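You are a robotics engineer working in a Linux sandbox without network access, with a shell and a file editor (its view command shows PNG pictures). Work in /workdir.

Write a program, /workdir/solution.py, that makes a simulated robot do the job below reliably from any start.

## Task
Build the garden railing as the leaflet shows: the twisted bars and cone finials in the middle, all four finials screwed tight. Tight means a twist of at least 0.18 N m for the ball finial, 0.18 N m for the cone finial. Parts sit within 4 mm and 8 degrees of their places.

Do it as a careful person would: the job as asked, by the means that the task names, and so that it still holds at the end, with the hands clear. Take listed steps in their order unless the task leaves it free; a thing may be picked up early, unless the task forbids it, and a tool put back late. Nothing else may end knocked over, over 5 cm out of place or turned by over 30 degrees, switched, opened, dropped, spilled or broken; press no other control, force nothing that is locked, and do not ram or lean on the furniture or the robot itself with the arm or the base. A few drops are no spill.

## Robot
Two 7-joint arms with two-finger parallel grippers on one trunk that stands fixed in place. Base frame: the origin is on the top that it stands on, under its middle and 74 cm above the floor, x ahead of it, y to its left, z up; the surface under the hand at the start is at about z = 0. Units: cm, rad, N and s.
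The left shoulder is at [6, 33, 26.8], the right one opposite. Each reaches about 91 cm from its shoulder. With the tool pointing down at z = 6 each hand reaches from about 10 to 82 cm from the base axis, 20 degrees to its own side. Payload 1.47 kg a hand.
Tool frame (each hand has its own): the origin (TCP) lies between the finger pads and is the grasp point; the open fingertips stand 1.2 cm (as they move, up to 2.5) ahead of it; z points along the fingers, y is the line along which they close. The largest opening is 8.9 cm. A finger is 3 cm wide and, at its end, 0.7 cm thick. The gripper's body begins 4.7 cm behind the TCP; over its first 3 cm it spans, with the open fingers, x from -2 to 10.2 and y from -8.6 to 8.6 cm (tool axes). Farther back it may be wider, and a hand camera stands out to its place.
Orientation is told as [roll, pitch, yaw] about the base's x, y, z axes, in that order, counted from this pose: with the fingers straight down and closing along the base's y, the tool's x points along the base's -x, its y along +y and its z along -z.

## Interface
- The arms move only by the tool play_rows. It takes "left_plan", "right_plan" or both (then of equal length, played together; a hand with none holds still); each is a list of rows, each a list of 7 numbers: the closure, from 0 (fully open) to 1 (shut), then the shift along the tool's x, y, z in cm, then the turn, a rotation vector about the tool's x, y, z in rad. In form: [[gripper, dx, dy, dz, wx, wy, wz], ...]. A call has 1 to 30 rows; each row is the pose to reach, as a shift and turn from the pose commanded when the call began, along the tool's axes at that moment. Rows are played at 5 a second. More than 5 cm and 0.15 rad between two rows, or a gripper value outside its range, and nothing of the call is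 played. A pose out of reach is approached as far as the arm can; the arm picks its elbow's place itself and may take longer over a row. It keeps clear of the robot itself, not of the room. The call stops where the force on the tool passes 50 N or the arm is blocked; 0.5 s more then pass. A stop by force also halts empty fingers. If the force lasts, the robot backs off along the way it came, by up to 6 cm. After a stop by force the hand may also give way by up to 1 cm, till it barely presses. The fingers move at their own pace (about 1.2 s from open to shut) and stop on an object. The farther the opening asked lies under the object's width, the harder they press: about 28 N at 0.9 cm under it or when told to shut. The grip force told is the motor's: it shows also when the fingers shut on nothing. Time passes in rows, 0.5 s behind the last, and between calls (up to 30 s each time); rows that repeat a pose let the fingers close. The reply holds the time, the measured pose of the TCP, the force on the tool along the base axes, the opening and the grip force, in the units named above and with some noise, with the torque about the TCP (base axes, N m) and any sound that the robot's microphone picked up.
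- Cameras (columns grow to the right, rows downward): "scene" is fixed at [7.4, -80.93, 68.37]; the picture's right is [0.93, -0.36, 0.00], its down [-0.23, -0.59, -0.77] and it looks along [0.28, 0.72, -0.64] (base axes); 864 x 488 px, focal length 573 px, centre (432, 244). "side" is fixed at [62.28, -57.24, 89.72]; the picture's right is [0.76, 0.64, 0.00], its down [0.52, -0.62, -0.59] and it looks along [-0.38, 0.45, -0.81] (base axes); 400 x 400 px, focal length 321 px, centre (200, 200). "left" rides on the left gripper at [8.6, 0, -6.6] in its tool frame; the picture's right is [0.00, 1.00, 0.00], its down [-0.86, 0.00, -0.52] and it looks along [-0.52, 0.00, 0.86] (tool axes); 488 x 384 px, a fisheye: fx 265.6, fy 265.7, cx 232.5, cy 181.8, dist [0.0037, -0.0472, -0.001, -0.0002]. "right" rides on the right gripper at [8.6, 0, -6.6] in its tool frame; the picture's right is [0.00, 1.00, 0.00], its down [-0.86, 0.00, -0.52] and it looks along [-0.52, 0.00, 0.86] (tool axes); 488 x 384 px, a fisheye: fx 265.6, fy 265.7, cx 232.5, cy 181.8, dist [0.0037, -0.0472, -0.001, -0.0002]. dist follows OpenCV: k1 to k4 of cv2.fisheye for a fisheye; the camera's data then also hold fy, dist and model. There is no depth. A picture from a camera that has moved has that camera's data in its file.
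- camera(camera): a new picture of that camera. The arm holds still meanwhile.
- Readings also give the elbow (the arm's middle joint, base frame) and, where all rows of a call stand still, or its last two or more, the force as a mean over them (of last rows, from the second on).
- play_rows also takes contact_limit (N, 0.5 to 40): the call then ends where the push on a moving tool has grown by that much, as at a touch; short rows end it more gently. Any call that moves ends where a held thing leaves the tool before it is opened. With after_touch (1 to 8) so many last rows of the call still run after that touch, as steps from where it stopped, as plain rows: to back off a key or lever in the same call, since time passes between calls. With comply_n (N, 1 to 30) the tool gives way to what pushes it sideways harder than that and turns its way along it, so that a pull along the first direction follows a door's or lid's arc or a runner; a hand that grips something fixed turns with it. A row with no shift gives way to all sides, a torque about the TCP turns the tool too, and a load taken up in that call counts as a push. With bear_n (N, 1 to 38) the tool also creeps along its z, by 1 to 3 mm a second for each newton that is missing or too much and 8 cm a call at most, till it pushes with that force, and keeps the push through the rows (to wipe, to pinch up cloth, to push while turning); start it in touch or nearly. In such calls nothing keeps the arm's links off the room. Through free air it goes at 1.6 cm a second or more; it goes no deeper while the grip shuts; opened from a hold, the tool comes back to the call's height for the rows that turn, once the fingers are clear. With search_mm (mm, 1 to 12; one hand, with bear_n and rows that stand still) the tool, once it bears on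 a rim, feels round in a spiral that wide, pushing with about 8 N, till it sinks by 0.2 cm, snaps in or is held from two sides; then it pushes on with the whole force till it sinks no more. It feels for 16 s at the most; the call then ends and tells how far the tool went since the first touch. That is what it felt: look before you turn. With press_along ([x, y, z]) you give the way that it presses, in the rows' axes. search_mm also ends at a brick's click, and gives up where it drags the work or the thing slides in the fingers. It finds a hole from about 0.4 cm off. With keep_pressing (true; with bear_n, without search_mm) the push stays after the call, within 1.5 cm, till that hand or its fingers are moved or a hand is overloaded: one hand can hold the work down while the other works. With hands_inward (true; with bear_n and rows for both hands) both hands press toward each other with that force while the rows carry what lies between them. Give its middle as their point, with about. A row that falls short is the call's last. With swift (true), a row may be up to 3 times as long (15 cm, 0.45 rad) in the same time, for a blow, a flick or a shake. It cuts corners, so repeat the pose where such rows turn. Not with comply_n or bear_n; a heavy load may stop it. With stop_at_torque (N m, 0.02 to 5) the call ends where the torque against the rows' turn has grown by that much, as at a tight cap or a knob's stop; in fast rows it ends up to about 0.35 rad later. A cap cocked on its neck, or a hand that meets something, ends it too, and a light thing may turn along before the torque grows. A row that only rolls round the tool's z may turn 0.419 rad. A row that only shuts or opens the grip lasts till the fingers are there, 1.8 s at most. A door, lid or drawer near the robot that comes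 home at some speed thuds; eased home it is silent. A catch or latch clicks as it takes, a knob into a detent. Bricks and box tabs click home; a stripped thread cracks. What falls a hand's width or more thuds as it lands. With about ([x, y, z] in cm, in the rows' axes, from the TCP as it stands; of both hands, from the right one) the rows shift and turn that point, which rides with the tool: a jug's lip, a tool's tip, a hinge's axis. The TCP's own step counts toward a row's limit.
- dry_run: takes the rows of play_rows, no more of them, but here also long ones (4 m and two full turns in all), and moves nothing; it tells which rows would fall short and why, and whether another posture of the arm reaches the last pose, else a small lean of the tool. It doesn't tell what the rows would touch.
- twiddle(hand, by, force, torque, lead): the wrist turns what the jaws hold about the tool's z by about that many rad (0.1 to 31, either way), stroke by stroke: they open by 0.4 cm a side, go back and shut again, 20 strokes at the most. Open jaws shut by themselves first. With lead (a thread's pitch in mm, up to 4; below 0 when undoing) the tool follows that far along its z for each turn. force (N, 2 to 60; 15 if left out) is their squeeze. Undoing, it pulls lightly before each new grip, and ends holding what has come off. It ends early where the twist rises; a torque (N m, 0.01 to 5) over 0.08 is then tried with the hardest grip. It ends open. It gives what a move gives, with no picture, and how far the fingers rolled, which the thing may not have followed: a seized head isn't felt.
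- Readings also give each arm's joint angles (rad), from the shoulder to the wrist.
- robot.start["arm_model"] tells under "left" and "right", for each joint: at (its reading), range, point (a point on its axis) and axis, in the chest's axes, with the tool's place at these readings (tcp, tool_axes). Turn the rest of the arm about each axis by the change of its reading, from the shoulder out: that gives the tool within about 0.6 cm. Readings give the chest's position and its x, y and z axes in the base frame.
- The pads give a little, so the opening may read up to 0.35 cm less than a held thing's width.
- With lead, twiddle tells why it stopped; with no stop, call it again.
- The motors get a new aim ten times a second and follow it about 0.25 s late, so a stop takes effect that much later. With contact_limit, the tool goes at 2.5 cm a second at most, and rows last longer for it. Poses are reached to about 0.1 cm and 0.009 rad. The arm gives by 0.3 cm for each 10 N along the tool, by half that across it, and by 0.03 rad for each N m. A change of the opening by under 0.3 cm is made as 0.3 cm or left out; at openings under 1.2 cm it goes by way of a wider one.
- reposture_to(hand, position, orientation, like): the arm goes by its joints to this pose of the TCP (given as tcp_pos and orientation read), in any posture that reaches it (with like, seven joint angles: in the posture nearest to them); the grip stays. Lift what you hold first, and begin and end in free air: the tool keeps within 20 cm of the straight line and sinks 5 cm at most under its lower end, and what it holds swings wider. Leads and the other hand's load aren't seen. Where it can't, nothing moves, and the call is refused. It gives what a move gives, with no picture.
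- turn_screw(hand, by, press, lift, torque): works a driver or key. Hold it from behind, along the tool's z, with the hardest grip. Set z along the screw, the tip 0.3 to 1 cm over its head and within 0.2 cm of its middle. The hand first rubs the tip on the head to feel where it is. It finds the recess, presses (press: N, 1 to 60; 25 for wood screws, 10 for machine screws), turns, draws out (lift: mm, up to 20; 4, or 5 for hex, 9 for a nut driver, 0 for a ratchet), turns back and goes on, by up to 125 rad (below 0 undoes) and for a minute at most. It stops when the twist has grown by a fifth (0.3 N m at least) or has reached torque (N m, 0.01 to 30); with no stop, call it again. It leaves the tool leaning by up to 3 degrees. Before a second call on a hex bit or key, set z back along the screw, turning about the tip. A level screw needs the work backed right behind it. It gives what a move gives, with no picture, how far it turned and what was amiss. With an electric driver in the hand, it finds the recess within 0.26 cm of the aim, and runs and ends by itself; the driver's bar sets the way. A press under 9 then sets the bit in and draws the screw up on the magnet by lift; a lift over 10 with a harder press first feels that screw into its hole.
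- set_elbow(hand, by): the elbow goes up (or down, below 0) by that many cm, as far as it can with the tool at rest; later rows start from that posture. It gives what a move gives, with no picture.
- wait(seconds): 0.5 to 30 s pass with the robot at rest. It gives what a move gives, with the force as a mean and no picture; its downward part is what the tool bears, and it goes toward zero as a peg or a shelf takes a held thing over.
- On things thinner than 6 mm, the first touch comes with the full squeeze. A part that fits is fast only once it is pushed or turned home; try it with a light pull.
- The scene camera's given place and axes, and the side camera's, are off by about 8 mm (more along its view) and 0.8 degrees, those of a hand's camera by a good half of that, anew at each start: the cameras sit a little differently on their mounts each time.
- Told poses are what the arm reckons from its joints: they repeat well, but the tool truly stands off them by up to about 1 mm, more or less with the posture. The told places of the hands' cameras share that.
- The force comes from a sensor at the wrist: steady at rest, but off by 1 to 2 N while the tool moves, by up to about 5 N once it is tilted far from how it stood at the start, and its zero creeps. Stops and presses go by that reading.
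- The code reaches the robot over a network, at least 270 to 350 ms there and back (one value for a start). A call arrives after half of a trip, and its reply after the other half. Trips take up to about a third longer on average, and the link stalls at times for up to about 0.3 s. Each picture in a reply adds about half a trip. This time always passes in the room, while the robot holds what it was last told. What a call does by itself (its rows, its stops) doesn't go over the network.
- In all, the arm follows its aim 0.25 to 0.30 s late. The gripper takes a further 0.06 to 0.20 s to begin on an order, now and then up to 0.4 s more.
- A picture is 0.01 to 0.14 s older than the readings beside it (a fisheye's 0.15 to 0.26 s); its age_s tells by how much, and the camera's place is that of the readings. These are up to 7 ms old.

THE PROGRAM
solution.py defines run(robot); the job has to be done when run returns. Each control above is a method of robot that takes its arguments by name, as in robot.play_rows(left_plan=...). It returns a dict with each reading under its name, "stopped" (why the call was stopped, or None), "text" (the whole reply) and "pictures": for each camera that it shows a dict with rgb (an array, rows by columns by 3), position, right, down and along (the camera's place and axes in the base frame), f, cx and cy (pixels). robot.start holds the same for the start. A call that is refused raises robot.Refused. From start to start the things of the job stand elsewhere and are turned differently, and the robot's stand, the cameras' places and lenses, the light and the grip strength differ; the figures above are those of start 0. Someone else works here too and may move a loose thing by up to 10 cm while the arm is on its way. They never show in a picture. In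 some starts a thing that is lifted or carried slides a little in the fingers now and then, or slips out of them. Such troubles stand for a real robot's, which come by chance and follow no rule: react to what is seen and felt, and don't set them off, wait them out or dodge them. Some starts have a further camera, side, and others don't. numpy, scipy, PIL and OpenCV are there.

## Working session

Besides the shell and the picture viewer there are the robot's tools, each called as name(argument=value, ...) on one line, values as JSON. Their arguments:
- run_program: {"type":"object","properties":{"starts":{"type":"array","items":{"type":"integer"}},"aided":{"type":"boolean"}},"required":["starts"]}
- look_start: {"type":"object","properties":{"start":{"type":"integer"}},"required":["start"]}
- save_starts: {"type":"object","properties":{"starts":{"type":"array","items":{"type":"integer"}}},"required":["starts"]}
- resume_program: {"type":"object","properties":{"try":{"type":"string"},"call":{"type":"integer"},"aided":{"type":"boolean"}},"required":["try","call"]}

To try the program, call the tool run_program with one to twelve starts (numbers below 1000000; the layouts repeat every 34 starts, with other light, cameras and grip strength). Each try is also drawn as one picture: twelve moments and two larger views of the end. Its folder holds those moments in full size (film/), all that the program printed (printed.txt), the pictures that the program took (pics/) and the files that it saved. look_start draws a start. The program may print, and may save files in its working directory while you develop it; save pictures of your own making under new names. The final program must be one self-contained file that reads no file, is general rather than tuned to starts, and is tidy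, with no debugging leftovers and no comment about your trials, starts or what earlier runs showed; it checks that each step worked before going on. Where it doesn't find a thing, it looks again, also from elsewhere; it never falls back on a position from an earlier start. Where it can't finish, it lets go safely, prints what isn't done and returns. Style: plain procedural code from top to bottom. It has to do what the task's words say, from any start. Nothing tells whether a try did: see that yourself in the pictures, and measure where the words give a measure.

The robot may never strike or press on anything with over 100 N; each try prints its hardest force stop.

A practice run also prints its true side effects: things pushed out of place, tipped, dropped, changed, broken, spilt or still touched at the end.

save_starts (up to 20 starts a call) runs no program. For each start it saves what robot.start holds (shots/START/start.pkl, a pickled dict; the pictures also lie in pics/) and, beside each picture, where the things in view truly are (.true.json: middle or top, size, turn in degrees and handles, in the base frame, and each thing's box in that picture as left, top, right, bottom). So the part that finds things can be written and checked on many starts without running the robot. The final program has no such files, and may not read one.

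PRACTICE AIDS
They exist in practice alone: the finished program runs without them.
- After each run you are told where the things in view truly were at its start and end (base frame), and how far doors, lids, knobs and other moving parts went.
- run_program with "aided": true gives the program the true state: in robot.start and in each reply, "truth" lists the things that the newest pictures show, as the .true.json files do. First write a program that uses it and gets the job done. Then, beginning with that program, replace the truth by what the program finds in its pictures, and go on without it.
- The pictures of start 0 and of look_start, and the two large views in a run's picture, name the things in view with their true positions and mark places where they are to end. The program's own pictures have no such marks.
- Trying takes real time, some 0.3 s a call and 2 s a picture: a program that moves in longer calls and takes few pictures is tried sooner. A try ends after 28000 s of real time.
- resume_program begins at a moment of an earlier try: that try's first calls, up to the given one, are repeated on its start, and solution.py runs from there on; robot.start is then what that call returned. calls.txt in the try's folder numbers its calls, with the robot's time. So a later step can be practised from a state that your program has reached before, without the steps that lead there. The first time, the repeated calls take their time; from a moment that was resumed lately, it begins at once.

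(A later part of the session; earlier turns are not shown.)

```bash
cd /workdir; cut -c1-260 runs/025_start414/log.txt | head -150
```

```text
[2 p0] parked right True
[2 p0] glide [46.14  2.44 24.76] [46.14  2.44 32.  ]
[9 p0] parked left True
[26 p4] parked left True
[44 p8] calibrate 8 [-0.36   0.015  0.003 -0.014 -0.003 -0.001  0.235  0.178 -0.563  0.003  0.003 -0.011  0.134  0.028 -0.196 -0.004 -0.005 -0.   ] 0.93
[44 p8] block 0.71
[44 p8] bar twisted -7.5 0.89 0.33
[44 p8] bar plain -2.5 0.85 0.22
[44 p8] bar twisted 2.5 0.85 0.32
[44 p8] bar plain 7.5 0.81 0.27
[44 p8] line 0.77 (array([ 47.832, -30.831,   0.507]), array([-0.106,  0.994,  0.   ]))
[44 p8] identify [ 47.673 -31.241   1.194] [-0.131  0.991  0.004] [('sc0.8', 0.84), ('sc0.8', 0.84), ('sc0.8', 0.84), ('sc0.8', 0.84), ('sc0.8', 0.84), ('sc0.8', 0.84)]
[44 p8] line 0.75 (array([ 39.792, -41.479,   1.618]), array([ 0.081, -0.997, -0.001]))
[44 p8] identify [ 39.559 -41.954   1.55 ] [-0.073  0.997  0.   ] [('st0.0', 0.8), ('st0.0', 0.8), ('st0.0', 0.8), ('st0.0', 0.8), ('st0.0', 0.8), ('st0.0', 0.8)]
[44 p8] found scrolled 0.84 [ 47.673 -31.241   1.194] 0.8
[44 p8] found straight 0.8 [ 39.559 -41.954   1.55 ] 0.0
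[44 p8] identify [ 33.904 -38.313   1.3  ] [('k0.0', 0.96), ('k1.2', 0.76), ('k1.6', 0.72), ('k1.6', 0.71)]
[44 p8] identify [ 15.972 -51.871   1.3  ] [('k0.0', 0.9), ('k0.1', 0.86), ('k1.6', 0.81), ('k1.2', 0.8)]
[44 p8] identify [ 16.491 -38.885   1.3  ] [('k0.0', 0.95), ('k1.2', 0.79), ('k1.6', 0.78), ('k1.6', 0.77)]
[44 p8] identify [ 14.195 -15.517   1.3  ] [('k0.0', 0.87), ('k1.6', 0.64), ('k1.6', 0.64), ('k1.2', 0.62)]
[44 p8] found knuckle 0.96 [ 33.921 -38.171   1.5  ] 0.0
[44 p8] found knuckle 0.95 [ 16.59 -38.69   1.5 ] 0.0
[44 p8] found knuckle 0.9 [ 16.079 -51.653   1.5  ] 0.0
[44 p8] found knuckle 0.87 [ 14.133 -15.601   1.5  ] 0.0
[44 p8] identify [28.242 11.46   1.3  ] [('b0.0', 0.79), ('c0.0', 0.78), ('b1.5', 0.51), ('b1.5', 0.5)]
[44 p8] identify [13.15  23.992  1.3  ] [('c1.8', 0.73), ('c1.5', 0.72), ('b1.5', 0.64), ('c1.8', 0.6)]
[44 p8] identify [25.309  5.746  1.3  ] [('b1.5', 0.78), ('c1.5', 0.65), ('c0.0', 0.64), ('c1.8', 0.63)]
[44 p8] identify [13.964  1.124  1.3  ] [('c1.8', 0.75), ('c1.5', 0.72), ('b1.5', 0.65), ('c1.8', 0.62)]
[44 p8] found ball 0.79 [28.223 11.385  2.   ] 0.0
[44 p8] found ball 0.78 [25.279  5.773  1.32 ] 1.52
[44 p8] found cone 0.75 [13.912  1.32   1.304] 1.76
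[44 p8] found cone 0.73 [13.165 24.093  1.304] 1.76
[83 p11] detour 1
[104 p14] parked right True
[122 p18] calibrate 18 [-0.004 -0.011  0.    -0.064 -0.019  0.043 -0.021 -0.307 -0.022 -0.005 -0.001  0.     0.056 -0.179  0.173 -0.003 -0.001 -0.002] 0.85
[122 p18] calibrate 18 [ 0.011  0.009 -0.001 -0.068 -0.012 -0.014  0.025 -0.072  0.091 -0.002 -0.001  0.001 -0.054  0.054 -0.081  0.001  0.001  0.001] 0.79
[122 p18] block 0.6
[135 p20] twist [ 0.072  0.018 -0.023 -0.164]
[135 p20] bar twisted -7.5 0.63 0.46
[135 p20] bar twisted -2.5 0.55 0.46
[135 p20] bar plain 2.5 0.66 0.39
[135 p20] bar plain 7.5 0.7 0.49
[144 p21] parked left True
[175 p27] identify [ 47.516 -31.2     1.431] [-0.131  0.991 -0.006] [('sc0.8', 0.67), ('st0.8', 0.67), ('sc0.8', 0.64), ('sc0.8', 0.64), ('sc0.8', 0.64), ('st0.8', 0.6)]
[175 p27] identify [ 39.448 -42.012   1.67 ] [-0.066  0.998  0.   ] [('st0.0', 0.6), ('st0.0', 0.6), ('st0.0', 0.6), ('st0.0', 0.6), ('st0.0', 0.6), ('st0.0', 0.6)]
[175 p27] line 0.53 (array([ 46.744, -30.623,   0.591]), array([-0.131,  0.991,  0.001]))
[175 p27] identify [ 47.352 -30.539   1.232] [-0.133  0.991 -0.   ] [('st1.6', 0.18), ('sc1.6', 0.17), ('st0.8', 0.11), ('st1.6', 0.1), ('st1.6', 0.08), ('sc1.6', 0.07)]
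[175 p27] line 0.49 (array([ 30.5  , -17.808,   0.481]), array([-0.   , -1.   , -0.003]))
[175 p27] identify [ 30.471 -18.154   1.2  ] [-0.003  1.     0.   ] [('st1.6', 0.32), ('st1.6', 0.32), ('st1.6', 0.32), ('st1.6', 0.32), ('st1.6', 0.31), ('st1.6', 0.31)]
[175 p27] line 0.44 (array([ 40.933, -41.394,   0.474]), array([ 0.082, -0.997, -0.001]))
[175 p27] identify [ 41.898 -49.574   2.519] [-0.074  0.997  0.   ] [('sc1.6', 0.37), ('st1.6', 0.36), ('st1.6', 0.36), ('st1.6', 0.36), ('st1.6', 0.35), ('st1.6', 0.34)]
[175 p27] line 0.47 (array([ 5.49 , -2.036, 14.321]), array([ 0.001,  0.227, -0.974]))
[175 p27] identify [ 5.639 -2.127 14.862] [ 0.042 -0.246  0.968] [('sc1.3', 0.16), ('sc1.3', 0.16), ('sc1.3', 0.16), ('sc1.4', 0.15), ('sc1.6', 0.13), ('st1.3', 0.12)]
[175 p27] found scrolled 0.67 [ 47.516 -31.2     1.431] 0.84
[175 p27] found straight 0.6 [ 39.448 -42.012   1.67 ] 0.0
[175 p27] identify [ 33.921 -38.171   1.3  ] [('k0.0', 0.96), ('k1.2', 0.7), ('k1.6', 0.69), ('k1.6', 0.69)]
[175 p27] identify [ 16.59 -38.69   1.3 ] [('k0.0', 0.98), ('k1.2', 0.69), ('k1.6', 0.68), ('k1.6', 0.67)]
[175 p27] identify [ 16.079 -51.653   1.3  ] [('k0.0', 1.02), ('k1.2', 0.68), ('k1.2', 0.66), ('k1.6', 0.64)]
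[175 p27] identify [ 14.133 -15.601   1.3  ] [('k0.0', 1.02), ('k1.2', 0.74), ('k1.6', 0.72), ('k1.6', 0.72)]
[175 p27] found knuckle 1.02 [ 15.956 -51.798   1.5  ] 0.0
[175 p27] found knuckle 1.02 [ 14.197 -15.449   1.5  ] 0.0
[175 p27] found knuckle 0.98 [ 16.53  -38.728   1.5  ] 0.0
[175 p27] found knuckle 0.96 [ 33.821 -38.144   1.5  ] 0.0
[175 p27] identify [28.223 11.385  1.3  ] [('b0.0', 0.85), ('c0.0', 0.78), ('b1.5', 0.57), ('c1.5', 0.5)]
[175 p27] identify [25.279  5.773  1.3  ] [('b1.5', 0.82), ('c1.5', 0.7), ('c1.8', 0.64), ('b1.5', 0.59)]
[175 p27] identify [13.912  1.32   1.3  ] [('c1.8', 0.8), ('c1.5', 0.72), ('b1.5', 0.65), ('c1.8', 0.59)]
[175 p27] identify [13.165 24.093  1.3  ] [('c1.8', 0.74), ('c1.5', 0.69), ('b1.5', 0.61), ('c1.5', 0.6)]
[175 p27] found ball 0.85 [28.372 11.329  2.   ] 0.0
[175 p27] found ball 0.82 [25.365  5.767  1.32 ] 1.52
[175 p27] found cone 0.8 [13.978  1.356  1.304] 1.76
[175 p27] found cone 0.74 [13.269 24.077  1.304] 1.76
[175 p27] stock lea[ 65.  -11.1   0. ] foo[ 28.5 -16.9   0. ] blo[42.4  1.2  0. ] twi[41.2  8.5  0.8] twi[42.1  3.6  0.8] pla[42.7 -1.5  0.8] pla[43.5 -6.3  0.8] scr[ 47.2 -31.2   1.2] str[ 39.4 -42.    1.3] knu[ 16.  -51.8   0. ] knu[ 14.2 -15.4   0. ] knu[ 1
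[175 p27] PLAN twisted -4.0 right 7.1 0   [41.218  8.485  0.8  ] 0.0
[214 p28] refit twisted [-0.026  0.232 -0.   ] 0.0 0.68 0.61 []
[218 p28]    TRUE twisted bar [41.3, 8.4, 10.3] [0.8, 19.8] -81.0 0
[224 p28] grip [41.15, 8.67, 15.56] [-0.002, 0.002, -1.424] F [0.9, -0.2, 0.0] gap 1.22
[241 p28] DROP twisted
[249 p28] ASTRAY the twisted bar has left the fingers 
[254 p28] glide [ 30.    -68.605  30.708] [ 30.    -68.605  36.   ]
[275 p32] parked right True
[290 p36] railing [ 0.065 -0.063] 0.91
[290 p36] in place twisted 0.32
[290 p36] in place plain 0.41
[290 p36] in place plain 0.26
[290 p36] in place scrolled 0.8
[290 p36] in place straight 0.76
[290 p36] in place knuckle 0.71
[290 p36] in place knuckle 0.66
[290 p36] in place knuckle 0.79
[290 p36] in place knuckle 0.78
[290 p36] in place ball 0.72
[290 p36] in place ball 0.7
[290 p36] in place cone 0.71
[290 p36] in place cone 0.69
[290 p36] block 0.77
[290 p36] bar twisted -7.5 0.32 0.04
[290 p36] bar twisted -2.5 0.72 0.21
[290 p36] bar plain 2.5 0.79 0.32
[290 p36] bar plain 7.5 0.82 0.25
[290 p36] line 0.56 (array([ 30.5, -64.5,   0.6]), array([ 0., -1.,  0.]))
[290 p36] identify [ 30.247 -66.074   0.75 ] [-0.007  1.     0.   ] [('tw1.6', 0.75), ('tw1.6', 0.75), ('tw1.6', 0.75), ('tw1.6', 0.75), ('tw1.6', 0.74), ('tw1.6', 0.74)]
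[290 p36] found twisted 0.75 [ 30.239 -64.824   0.75 ] 1.57
[300 p36] parked left True
[308 p38] identify [ 30.104 -66.216   0.75 ] [-0.007  1.     0.   ] [('tw1.6', 0.78), ('tw1.6', 0.78), ('tw1.6', 0.78), ('tw1.6', 0.78), ('tw1.6', 0.72), ('tw1.6', 0.66)]
[308 p38] found twisted 0.78 [ 30.095 -64.966   0.75 ] 1.57
[308 p38] stock lea[ 65.  -11.1   0. ] foo[ 28.5 -16.8  -0. ] pla[42.7 -1.5  0.8] scr[ 47.2 -31.2   1.2] str[ 39.4 -42.    1.3] knu[ 16.  -51.8   0. ] knu[ 14.2 -15.4   0. ] knu[ 16.5 -38.7   0. ] knu[ 33.8 -38.1   0. ] bal[28.4 11.3  0. ] bal[24.3  4.1  1.2]L
[308 p38] PLAN twisted -4.0 right 7.1 0   [41.978  3.607  0.8  ] 0.0
[324 p39] refit twisted [ 0.05   0.142 -0.   ] 0.0 0.56 0.54 []
[328 p39]    TRUE twisted bar [42.8, -1.5, 10.3] [0.8, 19.8] -81.0 0
[333 p39] grip [42.09, 3.73, 15.52] [-0.004, 0.0, -1.41] F [0.8, 0.2, 0.2] gap 1.22
[351 p41] held twisted 5 0.9 [-0.01  0.04  0.    0.   -0.02  0.  ]
[351 p41] railing [-0.063  0.001] 0.98
[361 p41] over [ 0.019 -0.034]
[364 p41] MOVE [28.56, -20.04, 19.33] [-0.003, 0.017, 0.002] F [0.9, 0.3, -1.8] gap 1.22
[364 p41] gauge 0.01 [ 0.9  0.3 -1.8]
[375 p43] held twisted 5 0.88 [-0. -0.  0. -0.  0.  0.]
[375 p43] railing [0.019 0.011] 0.97
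[385 p43] over [-0.043  0.061]
[389 p43]    TRUE twisted bar [42.8, -1.5, 10.3] [0.8, 19.8] -81.0 0
[389 p43] in -0.79 [28.61, -20.82, 18.54] [-0.005, 0.017, 0.002] F [1.6, 0.2, -1.8] gap 1.22
[393 p43] MOVE [28.59, -20.84, 15.9] [-0.002, 0.023, 0.002] F [1.2, 0.1, -1.6] gap 1.22
[393 p43] down -0.03 [28.59, -20.84, 15.9] [-0.002, 0.023, 0.002] F [1.2, 0.1, -1.6] gap 1.22
[398 p44] railing [-0.035 -0.013] 0.96
[398 p44] check twisted [(np.float64(-0.13), 0.58), (np.float64(0.31), 0.42), (np.float64(1.06), 0.33), (np.float64(1.92), 0.27), (np.float64(3.09), 0.14), (np.float64(3.48), 0.14)]
[398 p44]    TRUE twisted bar [42.8, -1.5, 10.3] [0.8, 19.8] -81.0 0
[398 p44] PLAN twisted 4.0 right 6.5 0   [ 30.153 -72.966   0.75 ] 1.57
[409 p45] refit twisted [ 0.027  0.019 -0.   ] 1.57 0.77 0.82 []
[412 p46] refit twisted [-0.02  -0.033 -0.   ] 1.57 0.7 0.66 []
[412 p46]    TRUE twisted bar [30.0, -63.5, 0.7] [0.0, 1.5] 0.0 90
[418 p46] grip [30.08, -58.98, 2.78] [0.0, 1.002, 1.574] F [1.5, -0.7, -0.4] gap 1.22
[423 p47] held twisted 5 0.65 [ 0.02  0.01  0.    0.   -0.01  0.  ]
[437 p49] held twisted 5 0.94 [-0.01 -0.03  0.   -0.    0.01  0.  ]
[437 p49] railing [ 0.05  -0.132] 0.68
[446 p49] over [ 0.076 -0.041]
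[449 p49] MOVE [30.51, -13.7, 18.69] [0.002, -0.571, -3.136] F [0.7, 0.1, 0.3] gap 1.22
[449 p49] gauge 0.09 [0.7 0.1 0.3]
[460 p51] held twisted 5 0.97 [-0.   -0.02  0.   -0.   -0.    0.  ]
[460 p51] railing [-0.014 -0.01 ] 0.68
[470 p51] over [ 0.034 -0.003]
[474 p51]    TRUE twisted bar [28.5, -12.9, 13.3] [3.8, 22.8] 0.0 0
[474 p51] in -0.82 [30.51, -12.84, 17.87] [0.002, -0.571, -3.136] F [0.6, -0.4, -1.9] gap 1.22
[478 p51] MOVE [30.59, -12.84, 15.31] [0.003, -0.573, -3.138] F [0.0, -0.8, 0.6] gap 1.22
[478 p51] down 0.02 [30.59, -12.84, 15.31] [0.003, -0.573, -3.138] F [0.0, -0.8, 0.6] gap 1.22
[483 p52] railing [0.02  0.067] 0.76
[483 p52] check twisted [(np.float64(0.03), 0.62), (np.float64(0.45), 0.39), (np.float64(1.31), 0.34), (np.float64(2.08), 0.36), (np.float64(2.7), 0.2), (np.float64(3.25), 0.2)]
[483 p52]    TRUE twisted bar [28.5, -13.0, 10.7] [1.2, 20.2] 0.0 0
[483 p52] PLAN plain -12.0 right 6.5 0   [43.548 -6.193  0.8  ] 0.0
[492 p53] refit plain [ 0.13  -0.155 -0.   ] 0.0 0.77 0.64 []
[495 p53]    TRUE plain bar [43.6, -6.4, 10.3] [0.8, 19.8] -81.0 0
[501 p53] grip [43.66, -6.38, 15.53] [0.004, 0.0, 1.732] F [0.9, 0.2, -0.4] gap 1.22
```

```bash
cd /workdir; python3 tmp/lb.py 'runs/025*/log.txt' | cut -c1-220 | head -80; cat tmp/lb.py
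```

```text
025_start410 121 [381 p48] PLAN twisted 4.0 left 3.2 2   [53.778 40.382  0.75 | tries 1 [470 p55] in -0.77 [28.19, -1.78, 17.61] [-0.002, -0.852, -1.555] F [-0.3, 0.1, -1.4] gap 
025_start410 203 [700 p77] PLAN plain 12.0 right 7.0 0   [41.971 -0.57   0.6  | tries 1 [772 p84] in -0.83 [30.25, 4.2, 14.89] [-0.014, -0.566, -3.119] F [-1.6, 1.4, -1.1] gap 1.
025_start411 138 [407 p49] PLAN twisted 4.0 left 6.5 0   [65.875 37.904  0.75 | tries 5 [492 p56] in -0.01 [27.02, -10.18, 18.66] [-0.002, -0.548, 1.644] F [0.9, 1.0, -4.1] gap 1
025_start411 231 [713 p74] PLAN plain 12.0 right 6.8 0   [15.37   1.905  0.6  | tries 1 [788 p81] in -0.78 [35.04, -9.69, 14.91] [0.007, -0.566, 1.641] F [0.0, -0.1, -1.6] gap 1.
025_start412 128 [449 p50] PLAN twisted 4.0 right 6.8 0   [ 22.158 -68.226    | tries 1 [525 p57] in -0.87 [25.53, -7.99, 17.59] [0.0, -0.567, -3.138] F [-0.8, 0.2, -0.4] gap 1.1
025_start412 208 [771 p79] PLAN plain 12.0 right 6.8 0   [ 11.222 -72.432   0 | tries 1 [847 p86] in -0.75 [25.67, -0.04, 15.01] [-0.002, -0.569, 3.14] F [-0.4, 0.6, -0.3] gap 1.
025_start413 141 [488 p52] PLAN twisted 4.0 left 7.0 0   [41.957 52.274  0.75 | tries 2 [575 p59] in -0.03 [30.47, -3.01, 18.85] [-0.007, -0.553, -3.136] F [-0.3, -0.1, 0.5] gap 
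025_start413 227 [819 p81] PLAN plain 12.0 left 7.0 0   [54.082 41.589  0.6   | tries 1 [895 p88] in -0.83 [30.55, 5.0, 14.88] [0.005, -0.56, 3.14] F [-0.2, 0.1, -1.6] gap 1.2
025_start414 125 [398 p44] PLAN twisted 4.0 right 6.5 0   [ 30.153 -72.966    | tries 1 [474 p51] in -0.82 [30.51, -12.84, 17.87] [0.002, -0.571, -3.136] F [0.6, -0.4, -1.9] gap 
025_start414 178 [580 p63] PLAN plain -12.0 right 6.8 0   [ 23.239 -64.934    | tries 1 [656 p70] in -0.86 [30.75, -28.84, 14.87] [0.009, -0.574, 3.142] F [1.0, -0.8, -2.4] gap 1
025_start414 230 [763 p82] PLAN plain 12.0 right 6.5 0   [ 29.945 -72.884   0 | tries 1 [840 p89] in -0.77 [30.61, -4.79, 14.84] [0.007, -0.578, -3.136] F [1.3, -0.3, -2.2] gap 1
025_start415 119 [399 p46] PLAN twisted 4.0 right 5.1 0.5   [42.039 -1.7    0 | tries 6 [480 p53] in 0.00 [25.33, -23.06, 18.54] [0.005, -0.714, 3.069] F [1.8, 0.4, 0.7] gap 1.22
025_start415 218 [702 p71] PLAN plain 12.0 right 6.3 0.5   [ 42.057 -17.232   | tries 1 [775 p78] in -0.79 [25.9, -14.99, 14.84] [0.007, -0.707, 3.079] F [1.7, 0.1, -1.5] gap 1.2
025_start416 126 [405 p48] PLAN twisted 4.0 left 7.0 0   [50.095 41.061  0.75 | tries 1 [480 p55] in -0.80 [28.59, -2.76, 17.85] [0.007, -0.55, 1.637] F [0.3, 0.2, -1.7] gap 1.19
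025_start416 213 [736 p77] PLAN plain 12.0 right 6.0 0   [ 19.159 -10.64    0 | tries 1 [818 p84] in -0.77 [36.52, -2.23, 14.92] [0.0, -0.562, 1.642] F [1.3, 0.5, -1.7] gap 1.19
025_start417 167 [514 p63] PLAN twisted 4.0 left 6.6 0   [60.942 32.266  0.75 | tries 1 [595 p70] in -0.87 [36.28, -1.82, 17.9] [0.004, -0.551, 1.621] F [0.6, 0.9, -2.6] gap 1.2
025_start417 239 [778 p88] PLAN plain 12.0 left 6.3 0.5   [60.029 40.002  0.6 | tries 1 [857 p95] in -0.89 [44.17, 2.52, 14.54] [-0.007, -0.702, -1.511] F [-0.6, 0.4, -2.3] gap 1
025_start418 137 [466 p53] PLAN twisted 4.0 right 6.2 0   [38.221  9.435  0.7 | tries 12 [538 p63] in place plain 0.36
025_start418 178 [556 p65] PLAN twisted 4.0 right 6.1 0   [38.528  9.23   0.7 | tries 1 [655 p72] in -0.85 [25.52, 2.03, 18.02] [0.007, -0.555, 3.142] F [-1.6, 0.6, -1.5] gap 1.1
025_start418 260 [887 p94] PLAN plain 12.0 left 6.7 0   [38.128  9.344  0.6   | tries 28 [957 p101] in -0.00 [25.67, 9.9, 15.39] [0.002, -0.646, -3.14] F [0.4, 0.7, 0.9] gap 1.19
025_start419 129 [416 p46] PLAN twisted 4.0 left 6.5 0   [60.566 11.687  0.75 | tries 12 [504 p57] in place plain 0.39
025_start419 174 [521 p59] PLAN twisted 4.0 left 6.0 0   [65.763  8.827  0.75 | tries 1 [629 p66] in -0.76 [24.15, -13.14, 17.75] [0.004, -0.55, -1.784] F [-0.1, -0.4, -1.2] gap 
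025_start419 253 [859 p88] PLAN plain 12.0 right 7.0 0   [46.05 31.72  0.6 ]  | tries 1 [934 p95] in -0.82 [16.51, -11.22, 15.12] [0.0, -0.499, -1.777] F [0.5, -0.7, -2.0] gap 1.
import glob,re,sys
for f in sorted(glob.glob(sys.argv[1])):
    T=open(f).read().split('\n'); 
    idx=[i for i,l in enumerate(T) if 'PLAN' in l]+[len(T)]
    for a,b in zip(idx,idx[1:]):
        l=T[a]
        if ('plain' in l or 'twisted' in l) and not l.endswith(']') and float(l.split()[-1])>1 and 'rough' not in l and 'drag' not in l:
            seg=T[a:b]; ins=[s for s in seg if '] in ' in s]
            if ins: print(f[5:-8],a,l[:60],'| tries',len(ins),ins[0][:90])
```

```bash
cd /workdir; cat dev/p4_find.py
```

```text
# ---------------------------------------------------------------- the things on the table

def foot():
    return S["foot"]["pose"]


def of_kind(*kinds):
    return [thing for thing in S["things"] if thing["kind"] in kinds]


def built():
    return [thing for thing in S["things"] if "seat" in thing]


def loose(*kinds):
    return [thing for thing in of_kind(*kinds) if "seat" not in thing]


def besides(*things):
    """All things that have a place, but for these."""
    return [thing for thing in S["things"] if thing["pose"] is not None and all(thing is not each for each in things)]


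def forget(*things):
    S["things"] = besides(*things)


def missing(kind):
    return COUNTS[kind] - len(of_kind(kind))


def lying(frame):
    return lean(frame) > 0.9


def middle_of(kind, frame):
    return apply(frame, (0, 0, MIDDLES[kind]))


def drawn(things):
    return [(SHAPES[thing["kind"]], thing["pose"]) for thing in things if thing["kind"] not in ("block", "rest")]


def railing_shape():
    return joined([(SHAPES["foot"], np.eye(4))] + [(SHAPES[thing["kind"]], thing["seat"]) for thing in built()])


def move_foot(frame):
    S["foot"]["pose"] = frame
    for thing in built():
        thing["pose"] = frame @ thing["seat"]


# ---------------------------------------------------------------- finding things in the pictures

CELL, CORNER = 0.5, np.array([-15.0, -90.0])
CELLS = CORNER + CELL * np.stack(np.indices((230, 330)), -1)
TINTS = ("iron", "copper", "brass", "wood", "paper", "light")
TINT_OF = {"knuckle": "copper", **dict.fromkeys(FINIALS, "brass"), **dict.fromkeys(BARS + RAILS, "iron")}
LEVELS = np.arange(0.6, 16)  # heights at which long parts are looked for
REST_TOP = 1.2
PERCHES = (2.3, 3.9, 5.5, 17.0, 20.8)  # heights of a round part that rests on another thing
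TEMPLATES = {  # (tint, height, patch, weight) in the thing's own frame
    "foot": [("iron", 2.6, rectangle(15.5, 1.2), 0.5),
             *[("iron", 1.3, rectangle(1.1, 1.4, x, y), 0.125) for x in (-14, 14) for y in (-3.9, 3.9)],
             *[("iron", 1.3, rectangle(10.5, 0.7, 0, y), -0.4) for y in (-4, 4)],
             *[("iron", 1.3, rectangle(0.6, 4, x), -0.1) for x in (-17.8, 17.8)]],
    "block": [*[("light", 4, rectangle(10, 0.7, 0, y), 0.7) for y in (-2.7, 2.7)],
              *[("light", 4, rectangle(0.5, 3.2, x), 0.3) for x in (-9.6, 9.6)],
              *[("light", 4, rectangle(10, 0.5, 0, y), -0.7) for y in (-4.7, 4.7)],
              *[("light", 4, rectangle(0.5, 3.2, x), -0.3) for x in (-11.5, 11.5)],
              ("wood", 4, rectangle(12, 5), 0.5), *[("iron", 9, rectangle(0.5, 0.5, x), 0.15) for x in BLOCK_X]],
    "leaflet": [("paper", 1.3, rectangle(20, 0.4, 0, -8.1), 0.4), ("wood", 0, rectangle(20, 0.6, 0, -10.9), 0.3),
                *[("paper", z, rectangle(0.5, 1.2, side * x, 0.7 * z - 9.5), weight)
                  for x, weight in ((20.2, 0.1), (22.2, -0.1)) for z in (4, 9, 20) for side in (-1, 1)]],
}
POSTURES = {"knuckle": (0, 1.22, 1.57), "ball": (0, 1.52), "cone": (0, 1.5, 1.76)}  # how far a round part leans at rest


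def tints(view):
    """How much (0 to 255) each pixel looks like each material, judged against the wood of the table."""
    if "tints" not in view:
        logs = np.log(view["image"] + 6)
        tone = np.stack([logs[..., 1], logs[..., 0] - logs[..., 1], logs[..., 1] - logs[..., 2]], -1)
        seen = tone[::4, ::4][view["free"][::4, ::4] > 0]
        warmth = seen[:, 1] / 2 + seen[:, 2]
        wood = np.percentile(warmth, 80)
        for _ in range(3):
            near = abs(warmth - wood) < 0.12
            wood = np.median(warmth[near])
        light, red, yellow = np.moveaxis(tone - np.median(seen[near], 0), -1, 0)
        grey, dark = np.clip(-(red / 2 + yellow + 0.08) / 0.17, 0, 1), np.clip(-(light + 0.45) / 0.4, 0, 1)
        copper = np.clip((red - yellow / 4 - 0.07) / 0.12, 0, 1)
        brass = np.clip((yellow - 1.3 * red - 0.12) / 0.15, 0, 1)
        paper, coloured = grey * np.clip((light + 0.15) / 0.3, 0, 1), np.maximum(copper, brass)
        iron = np.maximum(grey * np.clip((0.35 - light) / 0.3, 0, 1), dark) * (1 - coloured)
        shares = (iron, copper, brass, (1 - grey) * (1 - coloured), paper, np.clip(light / 1.2 + 0.5, 0, 1))
        view["tints"] = {tint: np.uint8(255 * share) for tint, share in zip(TINTS, shares)}
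    return view["tints"]


def coarse_rays(view):
    """The directions of sight through every fourth pixel."""
    return rays(view, np.stack(np.indices(view["free"].shape)[::-1], -1)[2::4, 2::4])


def full_size(view, mask):
    return cv2.resize(np.uint8(mask), view["free"].shape[::-1], interpolation=cv2.INTER_NEAREST)


def unblocked(view):
    """The view without the robot's own body and, once it is known, the leaflet."""
    balls = [(0, 0, 4, 5), (-3, 0, 10, 6), *[(-6, 0, z, 5) for z in range(16, 70, 7)]]
    for hand in HANDS:
        points, axes, tools = chain(hand, view["joints"][hand][None])
        centres, radii = link_spheres(points, axes)
        balls += [(*shoulder(hand)[:2], z, 5.8) for z in range(3, 34, 4)] + list(np.column_stack([centres[0], radii]))
        if hand != view["hand"]:
            balls += [(*apply(tools[0], (2, 0, z)), 8.5) for z in (-2, -10, -20)]
    balls = np.array(balls)
    out = balls[:, :3] - view["eye"][:3, 3]
    limits = np.sqrt(np.maximum((out ** 2).sum(1) - balls[:, 3] ** 2, 0))
    hidden = full_size(view, (coarse_rays(view) @ out.T > limits).any(-1))
    tints(view)
    return without(dict(view, free=view["free"] & (1 - hidden)), drawn(of_kind("leaflet")))


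def over_table(view):
    """The view without what lies beyond the table's edges."""
    lines = coarse_rays(view)
    spots = view["eye"][:3, 3] + lines * view["eye"][2, 3] / np.maximum(-lines[..., 2:], 0.01)
    return dict(view, free=view["free"] & full_size(view, on_table(spots, 1)))


def charter(views):
    """Returns chart(tint, height): the tint on a level plane, as the mean of the views, in cells."""
    charts = {}

    def chart(tint, height):
        if (tint, height) not in charts:
            points = np.float32(np.dstack([CELLS, np.full(CELLS.shape[:2], height)]))
            layer = "wood" if tint == "seen" else tint
            seen = total = 0
            for view in views:
                eye = np.float32(view["eye"])
                pixels, out = project(dict(view, eye=eye), points), points - eye[:3, 3]
                weight = sample(view["free"], pixels) * (1600 / np.einsum("...k,...k", out, out))
                seen, total = seen + weight, total + weight * sample(tints(view)[layer], pixels)
            total = 1.2 * (total / 255 - seen / 2) if tint == "light" else total / 255
            charts["seen", height], charts[layer, height] = seen, total / (seen + 0.1)
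        return charts[tint, height]

    return chart


def patch_mask(polygon, frame, size, corner):
    corners = (apply(frame, level(polygon, 0))[:, 1::-1] - corner[::-1]) / CELL
    fine = np.zeros(np.array(size) * 3, np.float32)
    cv2.fillPoly(fine, [np.int32(np.round((corners * 3 + 1) * 16))], 1, cv2.LINE_8, 4)
    return cv2.resize(fine, size[::-1], interpolation=cv2.INTER_AREA)


def match(chart, template, turns=np.pi, count=60):
    """The level pose on the table at which a template fits the charts best, and its score."""
    reach = int(max(np.hypot(*np.array(patch).T).max() for _, _, patch, _ in template) / CELL) + 2
    best = (None, -np.inf)
    for yaw in np.arange(count) * turns / count:
        kernels = {}
        for tint, height, patch, weight in template:
            mask = patch_mask(patch, flat_pose(0, 0, 0, yaw), (2 * reach + 1,) * 2, np.full(2, -reach * CELL))
            kernels[tint, height] = kernels.get((tint, height), 0) + mask * weight / mask.sum()
        score = sum(cv2.filter2D(chart(*key), -1, kernel, borderType=cv2.BORDER_CONSTANT)
                    for key, kernel in kernels.items())
        cell = np.unravel_index(np.argmax(np.where(on_table(CELLS), score, -9)), score.shape)
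        if score[cell] > best[1]:
            best = (flat_pose(*CELLS[cell], 0, yaw), float(score[cell]))
    return best


def on_table(points, margin=0):
    far, right, left = S["edges"]
    x, y = points[..., 0], points[..., 1]
    return (x > -10 + margin) & (x < far - margin) & (y > right + margin) & (y < left - margin)


def table_edges(chart):
    """Where the table ends ahead of the robot, to its right and to its left."""
    seen = np.minimum(chart("seen", 0), 0.3)
    wood, edges = chart("wood", 0) * seen, []
    scans = [(0, slice(90, 270), 120, 1), (1, slice(40, 160), 110, -1), (1, slice(40, 160), 250, 1)]
    for axis, band, start, step in scans:
        share = np.moveaxis(wood, axis, 0)[:, band].sum(1) / (np.moveaxis(seen, axis, 0)[:, band].sum(1) + 1e-6)
        bare = np.flatnonzero(share[start::step] < 0.4)
        edges.append(CORNER[axis] + CELL * (start + step * (bare[0] if len(bare) else len(share[start::step]))))
    return edges


def nearest_views(views, point, count):
    """The views that show the point best."""
    def badness(view):
        around = point + np.array([(0, 0, 0), (2, 0, 0), (-2, 0, 0), (0, 2, 0), (0, -2, 0)])
        hidden = 1 - sample(view["free"], project(view, around)[None]).mean()
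        return norm(view["eye"][:3, 3] - point) * (1 + 4 * hidden)
    return sorted(views, key=badness)[:count]


def views_for(kind, point, views, known):
    """The views that show a part at the point best, without the known things that may hide it or be taken for it."""
    clear = []
    for view in nearest_views(views, point, 6):
        line = np.linspace(point, view["eye"][:3, 3], 50)[3:]
        masked = [thing for thing in known if kind not in PROFILES or TINT_OF.get(thing["kind"]) == TINT_OF[kind]
                  or box_distance(boxes_of(thing), line).min() < 1.2]
        clear.append(without(view, drawn(masked)))
    return nearest_views(clear, point, 4)


def overlap(views, kind, frame):
    """How well a part's silhouettes agree with the pixels of its colour there (intersection over union)."""
    both = either = 1e-6
    for view in views:
        mask = silhouette(view, apply(frame, SHAPES[kind]["points"]), SHAPES[kind])
        x, y, width, height = cv2.boundingRect(mask)
        rim = int(0.8 * view["f"] / norm(view["eye"][:3, 3] - middle_of(kind, frame))) + 1
        window = np.s_[max(y - rim, 0):y + height + rim, max(x - rim, 0):x + width + rim]
        mask, tint = mask[window], tints(view)[TINT_OF[kind]][window] / 255
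        free = view["free"][window] * cv2.dilate(mask, np.ones((2 * rim + 1,) * 2, np.uint8))
        both, either = both + (np.minimum(mask, tint) * free).sum(), either + (np.maximum(mask, tint) * free).sum()
    return both / either


def shown(views, kind, frame):
    """The share of a part's silhouettes that is not masked."""
    masks = [silhouette(view, apply(frame, SHAPES[kind]["points"]), SHAPES[kind]) for view in views]
    free = sum((mask & view["free"]).sum() for mask, view in zip(masks, views))
    return free / (sum(mask.sum() for mask in masks) + 1)


def lowest(kind, frame):
    return apply(frame, SHAPES[kind]["points"])[:, 2].min()


def grounded(kind, frame):
    return raised(frame, -lowest(kind, frame))


def roll_of(frame):
    return np.arctan2(frame[2, 1], frame[2, 2])


def on_face(frame):
    """Whether a rail in this pose lies level on one of its faces, or all but."""
    return abs(frame[2, 0]) < 0.025 and abs(wrap(roll_of(frame), np.pi / 2)) < 0.3


def refit(kind, frame, views, reaches=(8, 5, 3, 2, 2), anyhow=False):
    """Fits a resting thing anew, as it rests or else anyhow. Returns its pose and the quality."""
    model, about = SHAPES[kind], flat_pose(*middle_of(kind, frame), heading(frame[:3, 0]))
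    if kind in RAILS and on_face(frame) and not anyhow:
        roll = roll_of(frame) - wrap(roll_of(frame), np.pi / 2)
        frame = about @ pose(axes=turn((roll, 0, 0))) @ pose((0, 0, -MIDDLES[kind]))
        spread = (0.7, 0.7, 0.2, 0, 0, 0.1)
    elif kind in RAILS:
        spread = (0.7, 0.7, 0.7, 0.3, 0.05, 0.1) if anyhow else (0.7, 0.7, 0.2, 0.1, 0.02, 0.1)
    elif kind in BARS and lean(frame) < 0.3:
        spread = (0.7, 0.7, 0.7, 0.03, 0.03, 0.3) if anyhow else (0.7, 0.7, 0, 0.005, 0.005, 0.01)
        about = pose(apply(frame, (0, 0, 2)))
        model = dict(model, points=np.maximum(model["points"], (-1, -1, BLOCK_TOP - BLOCK_FLOOR)))
    else:
        about = flat_pose(*middle_of(kind, frame), heading(frame[:3, 2]))
        spread = (0.7, 0.7, 0.5 * anyhow, 0, 0.15 * anyhow, 0.2 * (kind not in PROFILES or lean(frame) > 0.1))
    return fit_pose(views, model, frame, spread, reaches, about)


def bores_shown(views, frame):
    """How dark a knuckle's bore shows in each view that should see it."""
    darkness = []
    for view, (height, side) in product(views, ((KNUCKLE_HIGH, 1), (0, -1))):
        points = apply(frame, level([(0, 0), *circle(0.68, 8)], height))
        line = view["eye"][:3, 3] - points[0]
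        if side * frame[:3, 2] @ line > 0.3 * norm(line):
            red = sample(view["image"], project(view, points)[None])[0, :, 0] + 5
            darkness.append(np.clip(1 - red[0] / np.median(red[1:]), -0.2, 0.5))
    return darkness


def likeness(views, kind, frame):
    return overlap(views, kind, frame) + (0.4 * sum(bores_shown(views, frame)) / len(views) if kind == "knuckle" else 0)


def judged(kind, frame, views, reaches=(5, 3, 2, 2), anyhow=False):
    """Fits a part anew. Returns (score, kind, pose); a part that does not rest flat on the table scores less."""
    frame, quality = refit(kind, frame, views, reaches, anyhow)
    if kind in RAILS and anyhow and on_face(frame):
        return judged(kind, frame, views, reaches[-3:])
    if kind in BARS and anyhow and abs(frame[2, 2]) < 0.04 and middle_of(kind, frame)[2] < 1.35:
        frame = flat_pose(*frame[:2, 3], 0, heading(frame[:3, 2])) @ pose(axes=turn((0, np.pi / 2, 0)))
        return judged(kind, grounded(kind, frame), views, reaches)
    share, sunk = 0.7 if kind in PROFILES else 0.4, max(-lowest(kind, frame), 0)
    doubt = anyhow * (0.09 if kind == "straight" else 0.03) + 0.15 * max(sunk - 0.15, 0)
    doubt += max(0.45 - shown(views, kind, frame), 0)
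    return share * likeness(views, kind, frame) + (1 - share) * quality - doubt, kind, raised(frame, sunk)


def best_of(entries, kind=None):
    return max((entry for entry in entries if kind in (None, entry[1])), key=lambda entry: entry[0])


def perched(points):
    """Whether a round part with its middle at these points could rest on or against another thing."""
    return box_distance(fixtures(loose(*PROFILES)), points) < 1.9


def identify_round(kinds, spot, views):
    """How each of the round parts might lie or stand at the spot. Returns (score, kind, pose) entries."""
    found, anyhow = [], bool(perched(spot[None])[0])
    for kind in kinds:
        for tilt in POSTURES[kind] + (0.6, 2.3)[:anyhow * (1 + (kind in FINIALS))]:
            frames = [flat_pose(*spot, yaw) @ pose(axes=turn((0, tilt, 0))) @ pose((0, 0, -MIDDLES[kind]))
< truncated lines 322-484 >
... finds if find["score"] > least]


def find_parts(kinds, views, earlier):
    """Adds what the views show of the missing parts of these like kinds, and returns these things."""
    slots, finds = [kind for kind in kinds for _ in range(missing(kind))], []
    earlier = [thing for thing in earlier if thing["kind"] in kinds]
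    for find in candidates([kind for kind in kinds if missing(kind)], views, earlier) if slots else ():
        finds.append(find)
        if len(sure(finds, 0.7)) == len(slots) or len(finds) == len(slots) + 4:
            break
    finds = sorted(sure(finds), key=lambda find: -find["score"])[:len(slots)]
    allotments = [[best_of(find["fits"], kind) for find, kind in zip(finds, order)]
                  for order in permutations(slots, len(finds))]
    things = []
    for _, kind, frame in max(allotments, key=lambda entries: sum(entry[0] for entry in entries)):
        debug("found", kind, round(_, 2), middle_of(kind, frame), round(lean(frame), 2))
        if kind in ("knuckle", "straight") and frame[2, 2] < 0:
            frame = frame @ pose((0, 0, 2 * MIDDLES[kind]), DOWNWARD)
        things.append({"kind": kind, "pose": frame})
    S["things"] += things
    return things


def find_block(views):
    """Finds the block where it was, or else anywhere."""
    block = S["block"]
    views = [without(view, drawn([S["foot"], *built()])) for view in views]
    frame, quality = refit("block", block["pose"], nearest_views(views, block["pose"][:3, 3], 5))
    if quality < 0.55 or not of_kind("block"):
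        frame, score = match(charter(views), TEMPLATES["block"])
        frame, quality = refit("block", facing_as(frame, block["pose"]), nearest_views(views, frame[:3, 3], 5))
        quality *= score > 0.6
    debug("block", round(quality, 2))
    if quality > 0.35:
        block["pose"] = frame
        S["things"] = [*besides(block), block]


def facing_as(frame, before):
    """The pose of a long thing whose ends are alike, with its x pointing the way it did before."""
    return frame @ flat_pose(0, 0, 0, np.pi * (frame[:3, 0] @ before[:3, 0] < 0))


def fit_in_block(kind, x, views):
    near = nearest_views(views, S["block"]["pose"][:3, 3], 4)
    return refit(kind, S["block"]["pose"] @ pose((x, 0, BLOCK_FLOOR)), near, (8, 6, 4, 3, 2, 2))


def find_standing_bars(views):
    views = [without(view, drawn(built())) for view in views]
    for x, kind in zip(BLOCK_X, S["block"]["bars"]) if of_kind("block") else ():
        frame, quality = fit_in_block(kind, x, views)
        shows = (quality > 0.45 + 0.08 * doubted(kind, frame)
                 and overlap(nearest_views(views, frame[:3, 3], 4), kind, frame) > 0.13)
        debug("bar", kind, x, round(quality, 2), round(overlap(nearest_views(views, frame[:3, 3], 4), kind, frame), 2))
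        if shows and missing(kind) and all(apart(frame, bar["pose"])[0] > 2 for bar in loose(*BARS)):
            S["things"].append({"kind": kind, "pose": frame, "stowed": True})


def calibrate(views, fingers=False):
    """Fits the foot, how differently the two arms reckon its place, and the mounts of both hand cameras to the views.

    Once the mounts are roughly known, the hands' own fingers in the pictures settle them for things close by.
    """
    clear, start = [without(view, drawn(besides(S["foot"]))) for view in views], foot()
    whole = [dict(view, free=np.ones_like(view["free"])) for view in views if fingers and view["gap"] > OPEN - 0.1]

    def arrange(x):
        mounts = {hand: S["mount"][hand] + change for hand, change in zip(HANDS, x[6:].reshape(2, 6))}
        frame = nudged(start, (x[0], x[1], 0, 0, 0, x[2]))
        frames = {hand: shifted(frame, side * x[3:6]) for hand, side in zip(HANDS, (1, -1))}
        scene = [(view, SHAPES["foot"], frames[view["hand"]]) for view in clear]
        scene += [(view, SHAPES["open fingers"], view["tool"]) for view in whole]
        return [(dict(view, eye=nudged(view["told"], mounts[view["hand"]])), *rest) for view, *rest in scene]

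    x, quality = fit(arrange, [1, 1, 0.1] + [0.02] * 3 + ([0.4] * 3 + [0.01] * 3) * 2, (10, 7, 5, 3, 2, 2))
    debug("calibrate", len(views), x, round(quality, 2))
    if quality < (0.45 if fingers else 0.6):
        raise Astray("the foot rail is not in the same place in all pictures")
    move_foot(nudged(start, (x[0], x[1], 0, 0, 0, x[2])))
    for hand, change in zip(HANDS, x[6:].reshape(2, 6)):
        S["mount"][hand] = S["mount"][hand] + change
    for view in views:
        remount(view)


def fit_railing(views, start, reaches=(8, 5, 3, 2, 2)):
    """Fits the foot with all that is built on it, and keeps the result if it is good. Returns whether it is."""
    views = [without(view, drawn(besides(S["foot"], *built()))) for view in views]
    frame, quality = fit_pose(views, railing_shape(), start, (0.5, 0.5, 0, 0, 0, 0.03), reaches)
    debug("railing", (inverse(foot()) @ frame)[:2, 3], round(quality, 2))
    if quality > 0.4:
        move_foot(frame)
    return quality > 0.4


def find_railing(views):
    """Finds the railing near its last place, or else anywhere in the views. Returns whether it is found."""
    if not fit_railing(views, foot()):
        frame, _ = match(charter([unblocked(view) for view in views]), TEMPLATES["foot"])
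        return fit_railing(views, facing_as(frame, foot()))
    return True


# ---------------------------------------------------------------- looking round

OVERVIEW = [(26, 6, 0.0), (50, 18, 0.6), (34, 22, 1.57), (46, 10, 3.14)]  # x, y and yaw of the left hand
ROUND_FOOT = [(0.9, 0.5, 0, 0.35), (0.9, -0.1, 0, -0.3), (2.3, 0.3, 0.35, 0), (3.7, 0.55, 0, -0.3), (3.7, 0, 0, 0.3),
              (5.2, 0.3, -0.35, 0)]  # the hand's yaw, pitch and roll, and how far to the right the foot is to show
UNSEEN = (pose((70, 0, 0)), (49, 200, 27), 0)  # where things may stand as long as none is known


def fence(far, right, left):
    """Walls ahead of the robot and at its sides."""
    return [(pose((far + 50, 0, 50)), (50, 300, 100), 0), (pose((0, max(left, 47) + 50, 50)), (300, 50, 100), 0),
            (pose((0, min(right, -47) - 50, 50)), (300, 50, 100), 0)]


def view_from(hand, tools):
    """A list with the picture from the best of these (tool pose, cost) pairs, or an empty one."""
    employ(hand)
    ranked = choose(hand, [{"path": [tool], "cost": cost} for tool, cost in tools], gap_now(hand), stances=STANCES[:3])
    return [look(hand)] if go(ranked, least=0.8, tries=4) else []


def view_at(point, distances, yaws, pitches):
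    """A list with one picture of the point, by either hand; earlier distances, yaws and pitches are preferred."""
    tools = [(facing(point, distance, yaw, pitch), 0.5 * (a + c) + 0.25 * b)
             for a, distance in enumerate(distances) for b, yaw in enumerate(yaws) for c, pitch in enumerate(pitches)]
    for hand in (S["busy"], other(S["busy"])):
        options = [{"path": [tool], "cost": cost} for tool, cost in tools]
        ranked = choose(hand, options, OPEN, alone=True, stances=STANCES[:1])
        views = any(option["room"] > 1 for option in ranked) and view_from(hand, tools)
        if views:
            return views
    return []


def overview():
    """Pictures of the whole table, taken from above all that may stand on it."""
    views, room = [], S["room"]
    S["room"] = [UNSEEN, *room]
    label("over")
    for hand in (S["busy"], other(S["busy"])):
        side = 1 if hand == "left" else -1
        for x, y, yaw in OVERVIEW:
            views += view_from(hand, [(tool_pose((x, side * y, 42), side * (yaw + more), 0.1), abs(more))
                                      for more in (0, 0.3, -0.3)])
    S["room"] = room
    if len(views) < 3:
        raise Stuck("the hands cannot get to where the table is seen")
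    return views


def foot_views():
    """Close pictures of the foot from many sides, by both hands."""
    views, middle = [], foot()[:3, 3] + 2 * UP
    label("cal")
    for hand in (S["busy"], other(S["busy"])):
        side, bearing = (1 if hand == "left" else -1), heading(middle - shoulder(hand))
        for yaw, pitch, roll, right in ROUND_FOOT:
            views += view_from(hand, [(facing(middle, distance, bearing + side * (yaw + more), pitch, roll, right),
                                       abs(more) + distance / 10)
                                      for more in (0, 0.3, -0.3) for distance in (26, 30, 35, 41)])
    return views


def find_block_and_bars(views):
    views = [unblocked(view) for view in views]
    find_block(views)
    find_standing_bars(views)


def find_missing(views, earlier=()):
    """Finds the missing parts that the views show, first where they were found earlier, and returns them."""
    views = [over_table(unblocked(view)) for view in views]
    return [thing for kinds in (RAILS, BARS, ("knuckle",), FINIALS) for thing in find_parts(kinds, views, earlier)]


def study(thing, views):
    """Close pictures of a thing from two opposite sides, as far as the views do not hold them."""
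    kind, middle, more = thing["kind"], middle_of(thing["kind"], thing["pose"]), []
    across = heading(thing["pose"][:3, 0 if kind in RAILS else 2] + 0.01 * (middle - shoulder(S["busy"]))) + np.pi / 2
    boxes = fixtures([thing])

    def open_to(eye):
        return box_distance(boxes, np.linspace(middle, eye, 40)[4:]).min() > 0.6

    eyes = [view["eye"][:3, 3] for view in views if norm(view["eye"][:3, 3] - middle) < 36
            and sample(view["free"], project(view, middle[None, None]))]
    label("study " + kind)
    for side in (across, across + np.pi):
        if not any(open_to(eye) and (middle - eye)[:2] @ (np.cos(side), np.sin(side)) > 5 for eye in eyes):
            yaws = sorted(side + np.array([0, 0.5, -0.5, 1, -1]),
                          key=lambda yaw: not open_to((facing(middle, 24, yaw) @ LENS)[:3, 3]))
            more += view_at(middle, (23, 28, 34), yaws, (0, 0.3))
    return more


def take_stock(views, finds=()):
    """Makes sure of these finds from close by, and then of the missing parts. Returns the views with the new ones."""
    finds = finds or find_missing(views)
    for _ in range(3):
        count, places = len(views), [middle_of(thing["kind"], thing["pose"]) for thing in finds]
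        for thing in finds:
            views = views + study(thing, views)
        if len(views) == count:
            break
        forget(*finds)
        finds = [thing for thing in find_missing(views, finds)
                 if all(norm(middle_of(thing["kind"], thing["pose"]) - place) > 3 for place in places)]
    return views


def tell_bars_apart(views):
    """Looks at the block from both sides to learn which two of its holes hold the twisted bars."""
    label("block")
    frame = S["block"]["pose"]
    for side in (1, -1):
        yaws = heading(side * frame[:3, 1]) + np.array([0, 0.4, -0.4, 0.8, -0.8])
        views = views + view_at(frame[:3, 3] + 9 * UP, (27, 32, 38), yaws, (-0.2, 0.1))
    twist = [fit_in_block("twisted", x, views)[1] - fit_in_block("plain", x, views)[1] for x in BLOCK_X]
    debug("twist", np.array(twist))
    S["block"]["bars"] = ["twisted" if amount >= sorted(twist)[2] else "plain" for amount in twist]
    return views


def complete_stock(views, needed, finds=()):
    """Takes stock; as long as a needed kind is short, looks more closely at one part of the table after another."""
    views = take_stock(views, finds)
    far, right, left = S["edges"]
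    spots = [np.array([x, y, 0]) for x in np.arange(6, far, 22) for y in np.linspace(right + 10, left - 10, 5)]
    while spots and any(map(missing, needed)):
        seen = charter([unblocked(view) for view in views])("seen", 1.3)
        spots.sort(key=lambda spot: np.median(seen[np.linalg.norm(CELLS - spot[:2], axis=2) < 12]))
        label("more")
        debug("short of", [kind for kind in COUNTS if missing(kind)])
        for spot in spots[:5]:
            views = views + view_at(spot, (38, 46, 54), spins(8), (0.3, -0.1))
        del spots[:5]
        views = take_stock(views)
    debug("stock", " ".join(f"{thing['kind'][:3]}{thing['pose'][:3, 3].round(1)}{'L' * lying(thing['pose'])}" for thing in besides(*built())))


def first_survey():
    """Finds the room, the foot and the loose things, and how the hand cameras sit on their mounts."""
    links = np.vstack([link_spheres(*chain(hand, joints_now(hand)[None])[:2])[0][0] for hand in HANDS])
    S.update(things=[], edges=(100, -90, 75), block={"kind": "block", "pose": np.eye(4), "bars": BARS * 2},
             clutter=np.zeros((*CELLS.shape[:2], len(LEVELS)), np.float32))
    S["room"] = [UNSEEN, *fence(max(68, links[:, 0].max() + 16), links[:, 1].min() - 14, links[:, 1].max() + 14)]
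    for hand in ("right", "left", "right"):
        park(hand)
    S["room"] = fence(68, 0, 0)
    views = high = overview()
    frame, score = match(charter([unblocked(view) for view in views]), TEMPLATES["leaflet"], 2 * np.pi, 120)
    if score > 0.6:
        S["things"].append({"kind": "leaflet", "pose": frame})
    chart = charter([unblocked(view) for view in views])
    S["edges"] = table_edges(chart)
    S["foot"] = {"kind": "foot", "pose": match(chart, TEMPLATES["foot"])[0]}
    S["things"].append(S["foot"])
    calibrate(views)
    for leaflet in of_kind("leaflet"):
        leaflet["pose"] = refit("leaflet", leaflet["pose"], views)[0]
    find_block_and_bars(views)
    if not of_kind("block"):
        raise Astray("the bars are not found")
    finds = find_missing(views)
    S["room"] = fence(*S["edges"])
    views = views + foot_views()
    calibrate(views)
    calibrate(views, fingers=True)
    find_block([unblocked(view) for view in views])
    views = tell_bars_apart(views)
    forget(*loose(*BARS))
    find_standing_bars(views)
    complete_stock(views, COUNTS, [thing for thing in finds if thing["kind"] not in BARS])
    S["things"] += [{"kind": "rest", "pose": flat_pose(*rail["pose"][:2, 3], 0, heading(rail["pose"][:3, 0]))}
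                    for rail in of_kind("straight") if rail["pose"][2, 3] > REST_TOP / 2]
    bare = [without(over_table(unblocked(view)), drawn(besides())) for view in high]
    S["clutter"] = np.maximum(iron_volume(bare) - 0.3, 0)


def in_place(thing, views):
    """Whether the views leave no doubt that a part is where it was."""
    kind, frame = thing["kind"], thing["pose"]
    near = views_for(kind, middle_of(kind, frame), [unblocked(view) for view in views], besides(thing))
    share = overlap(near, kind, frame)
    debug("in place", kind, round(share, 2))
    return share > 0.35


def survey(kind):
    """Looks the table over again after something has moved."""
    views = overview()
    if not find_railing(views):
        raise Astray("the railing is not found")
    forget(*[thing for thing in loose(*COUNTS) if not in_place(thing, views)])
    find_block_and_bars(views)
    complete_stock(views, [kind])
```

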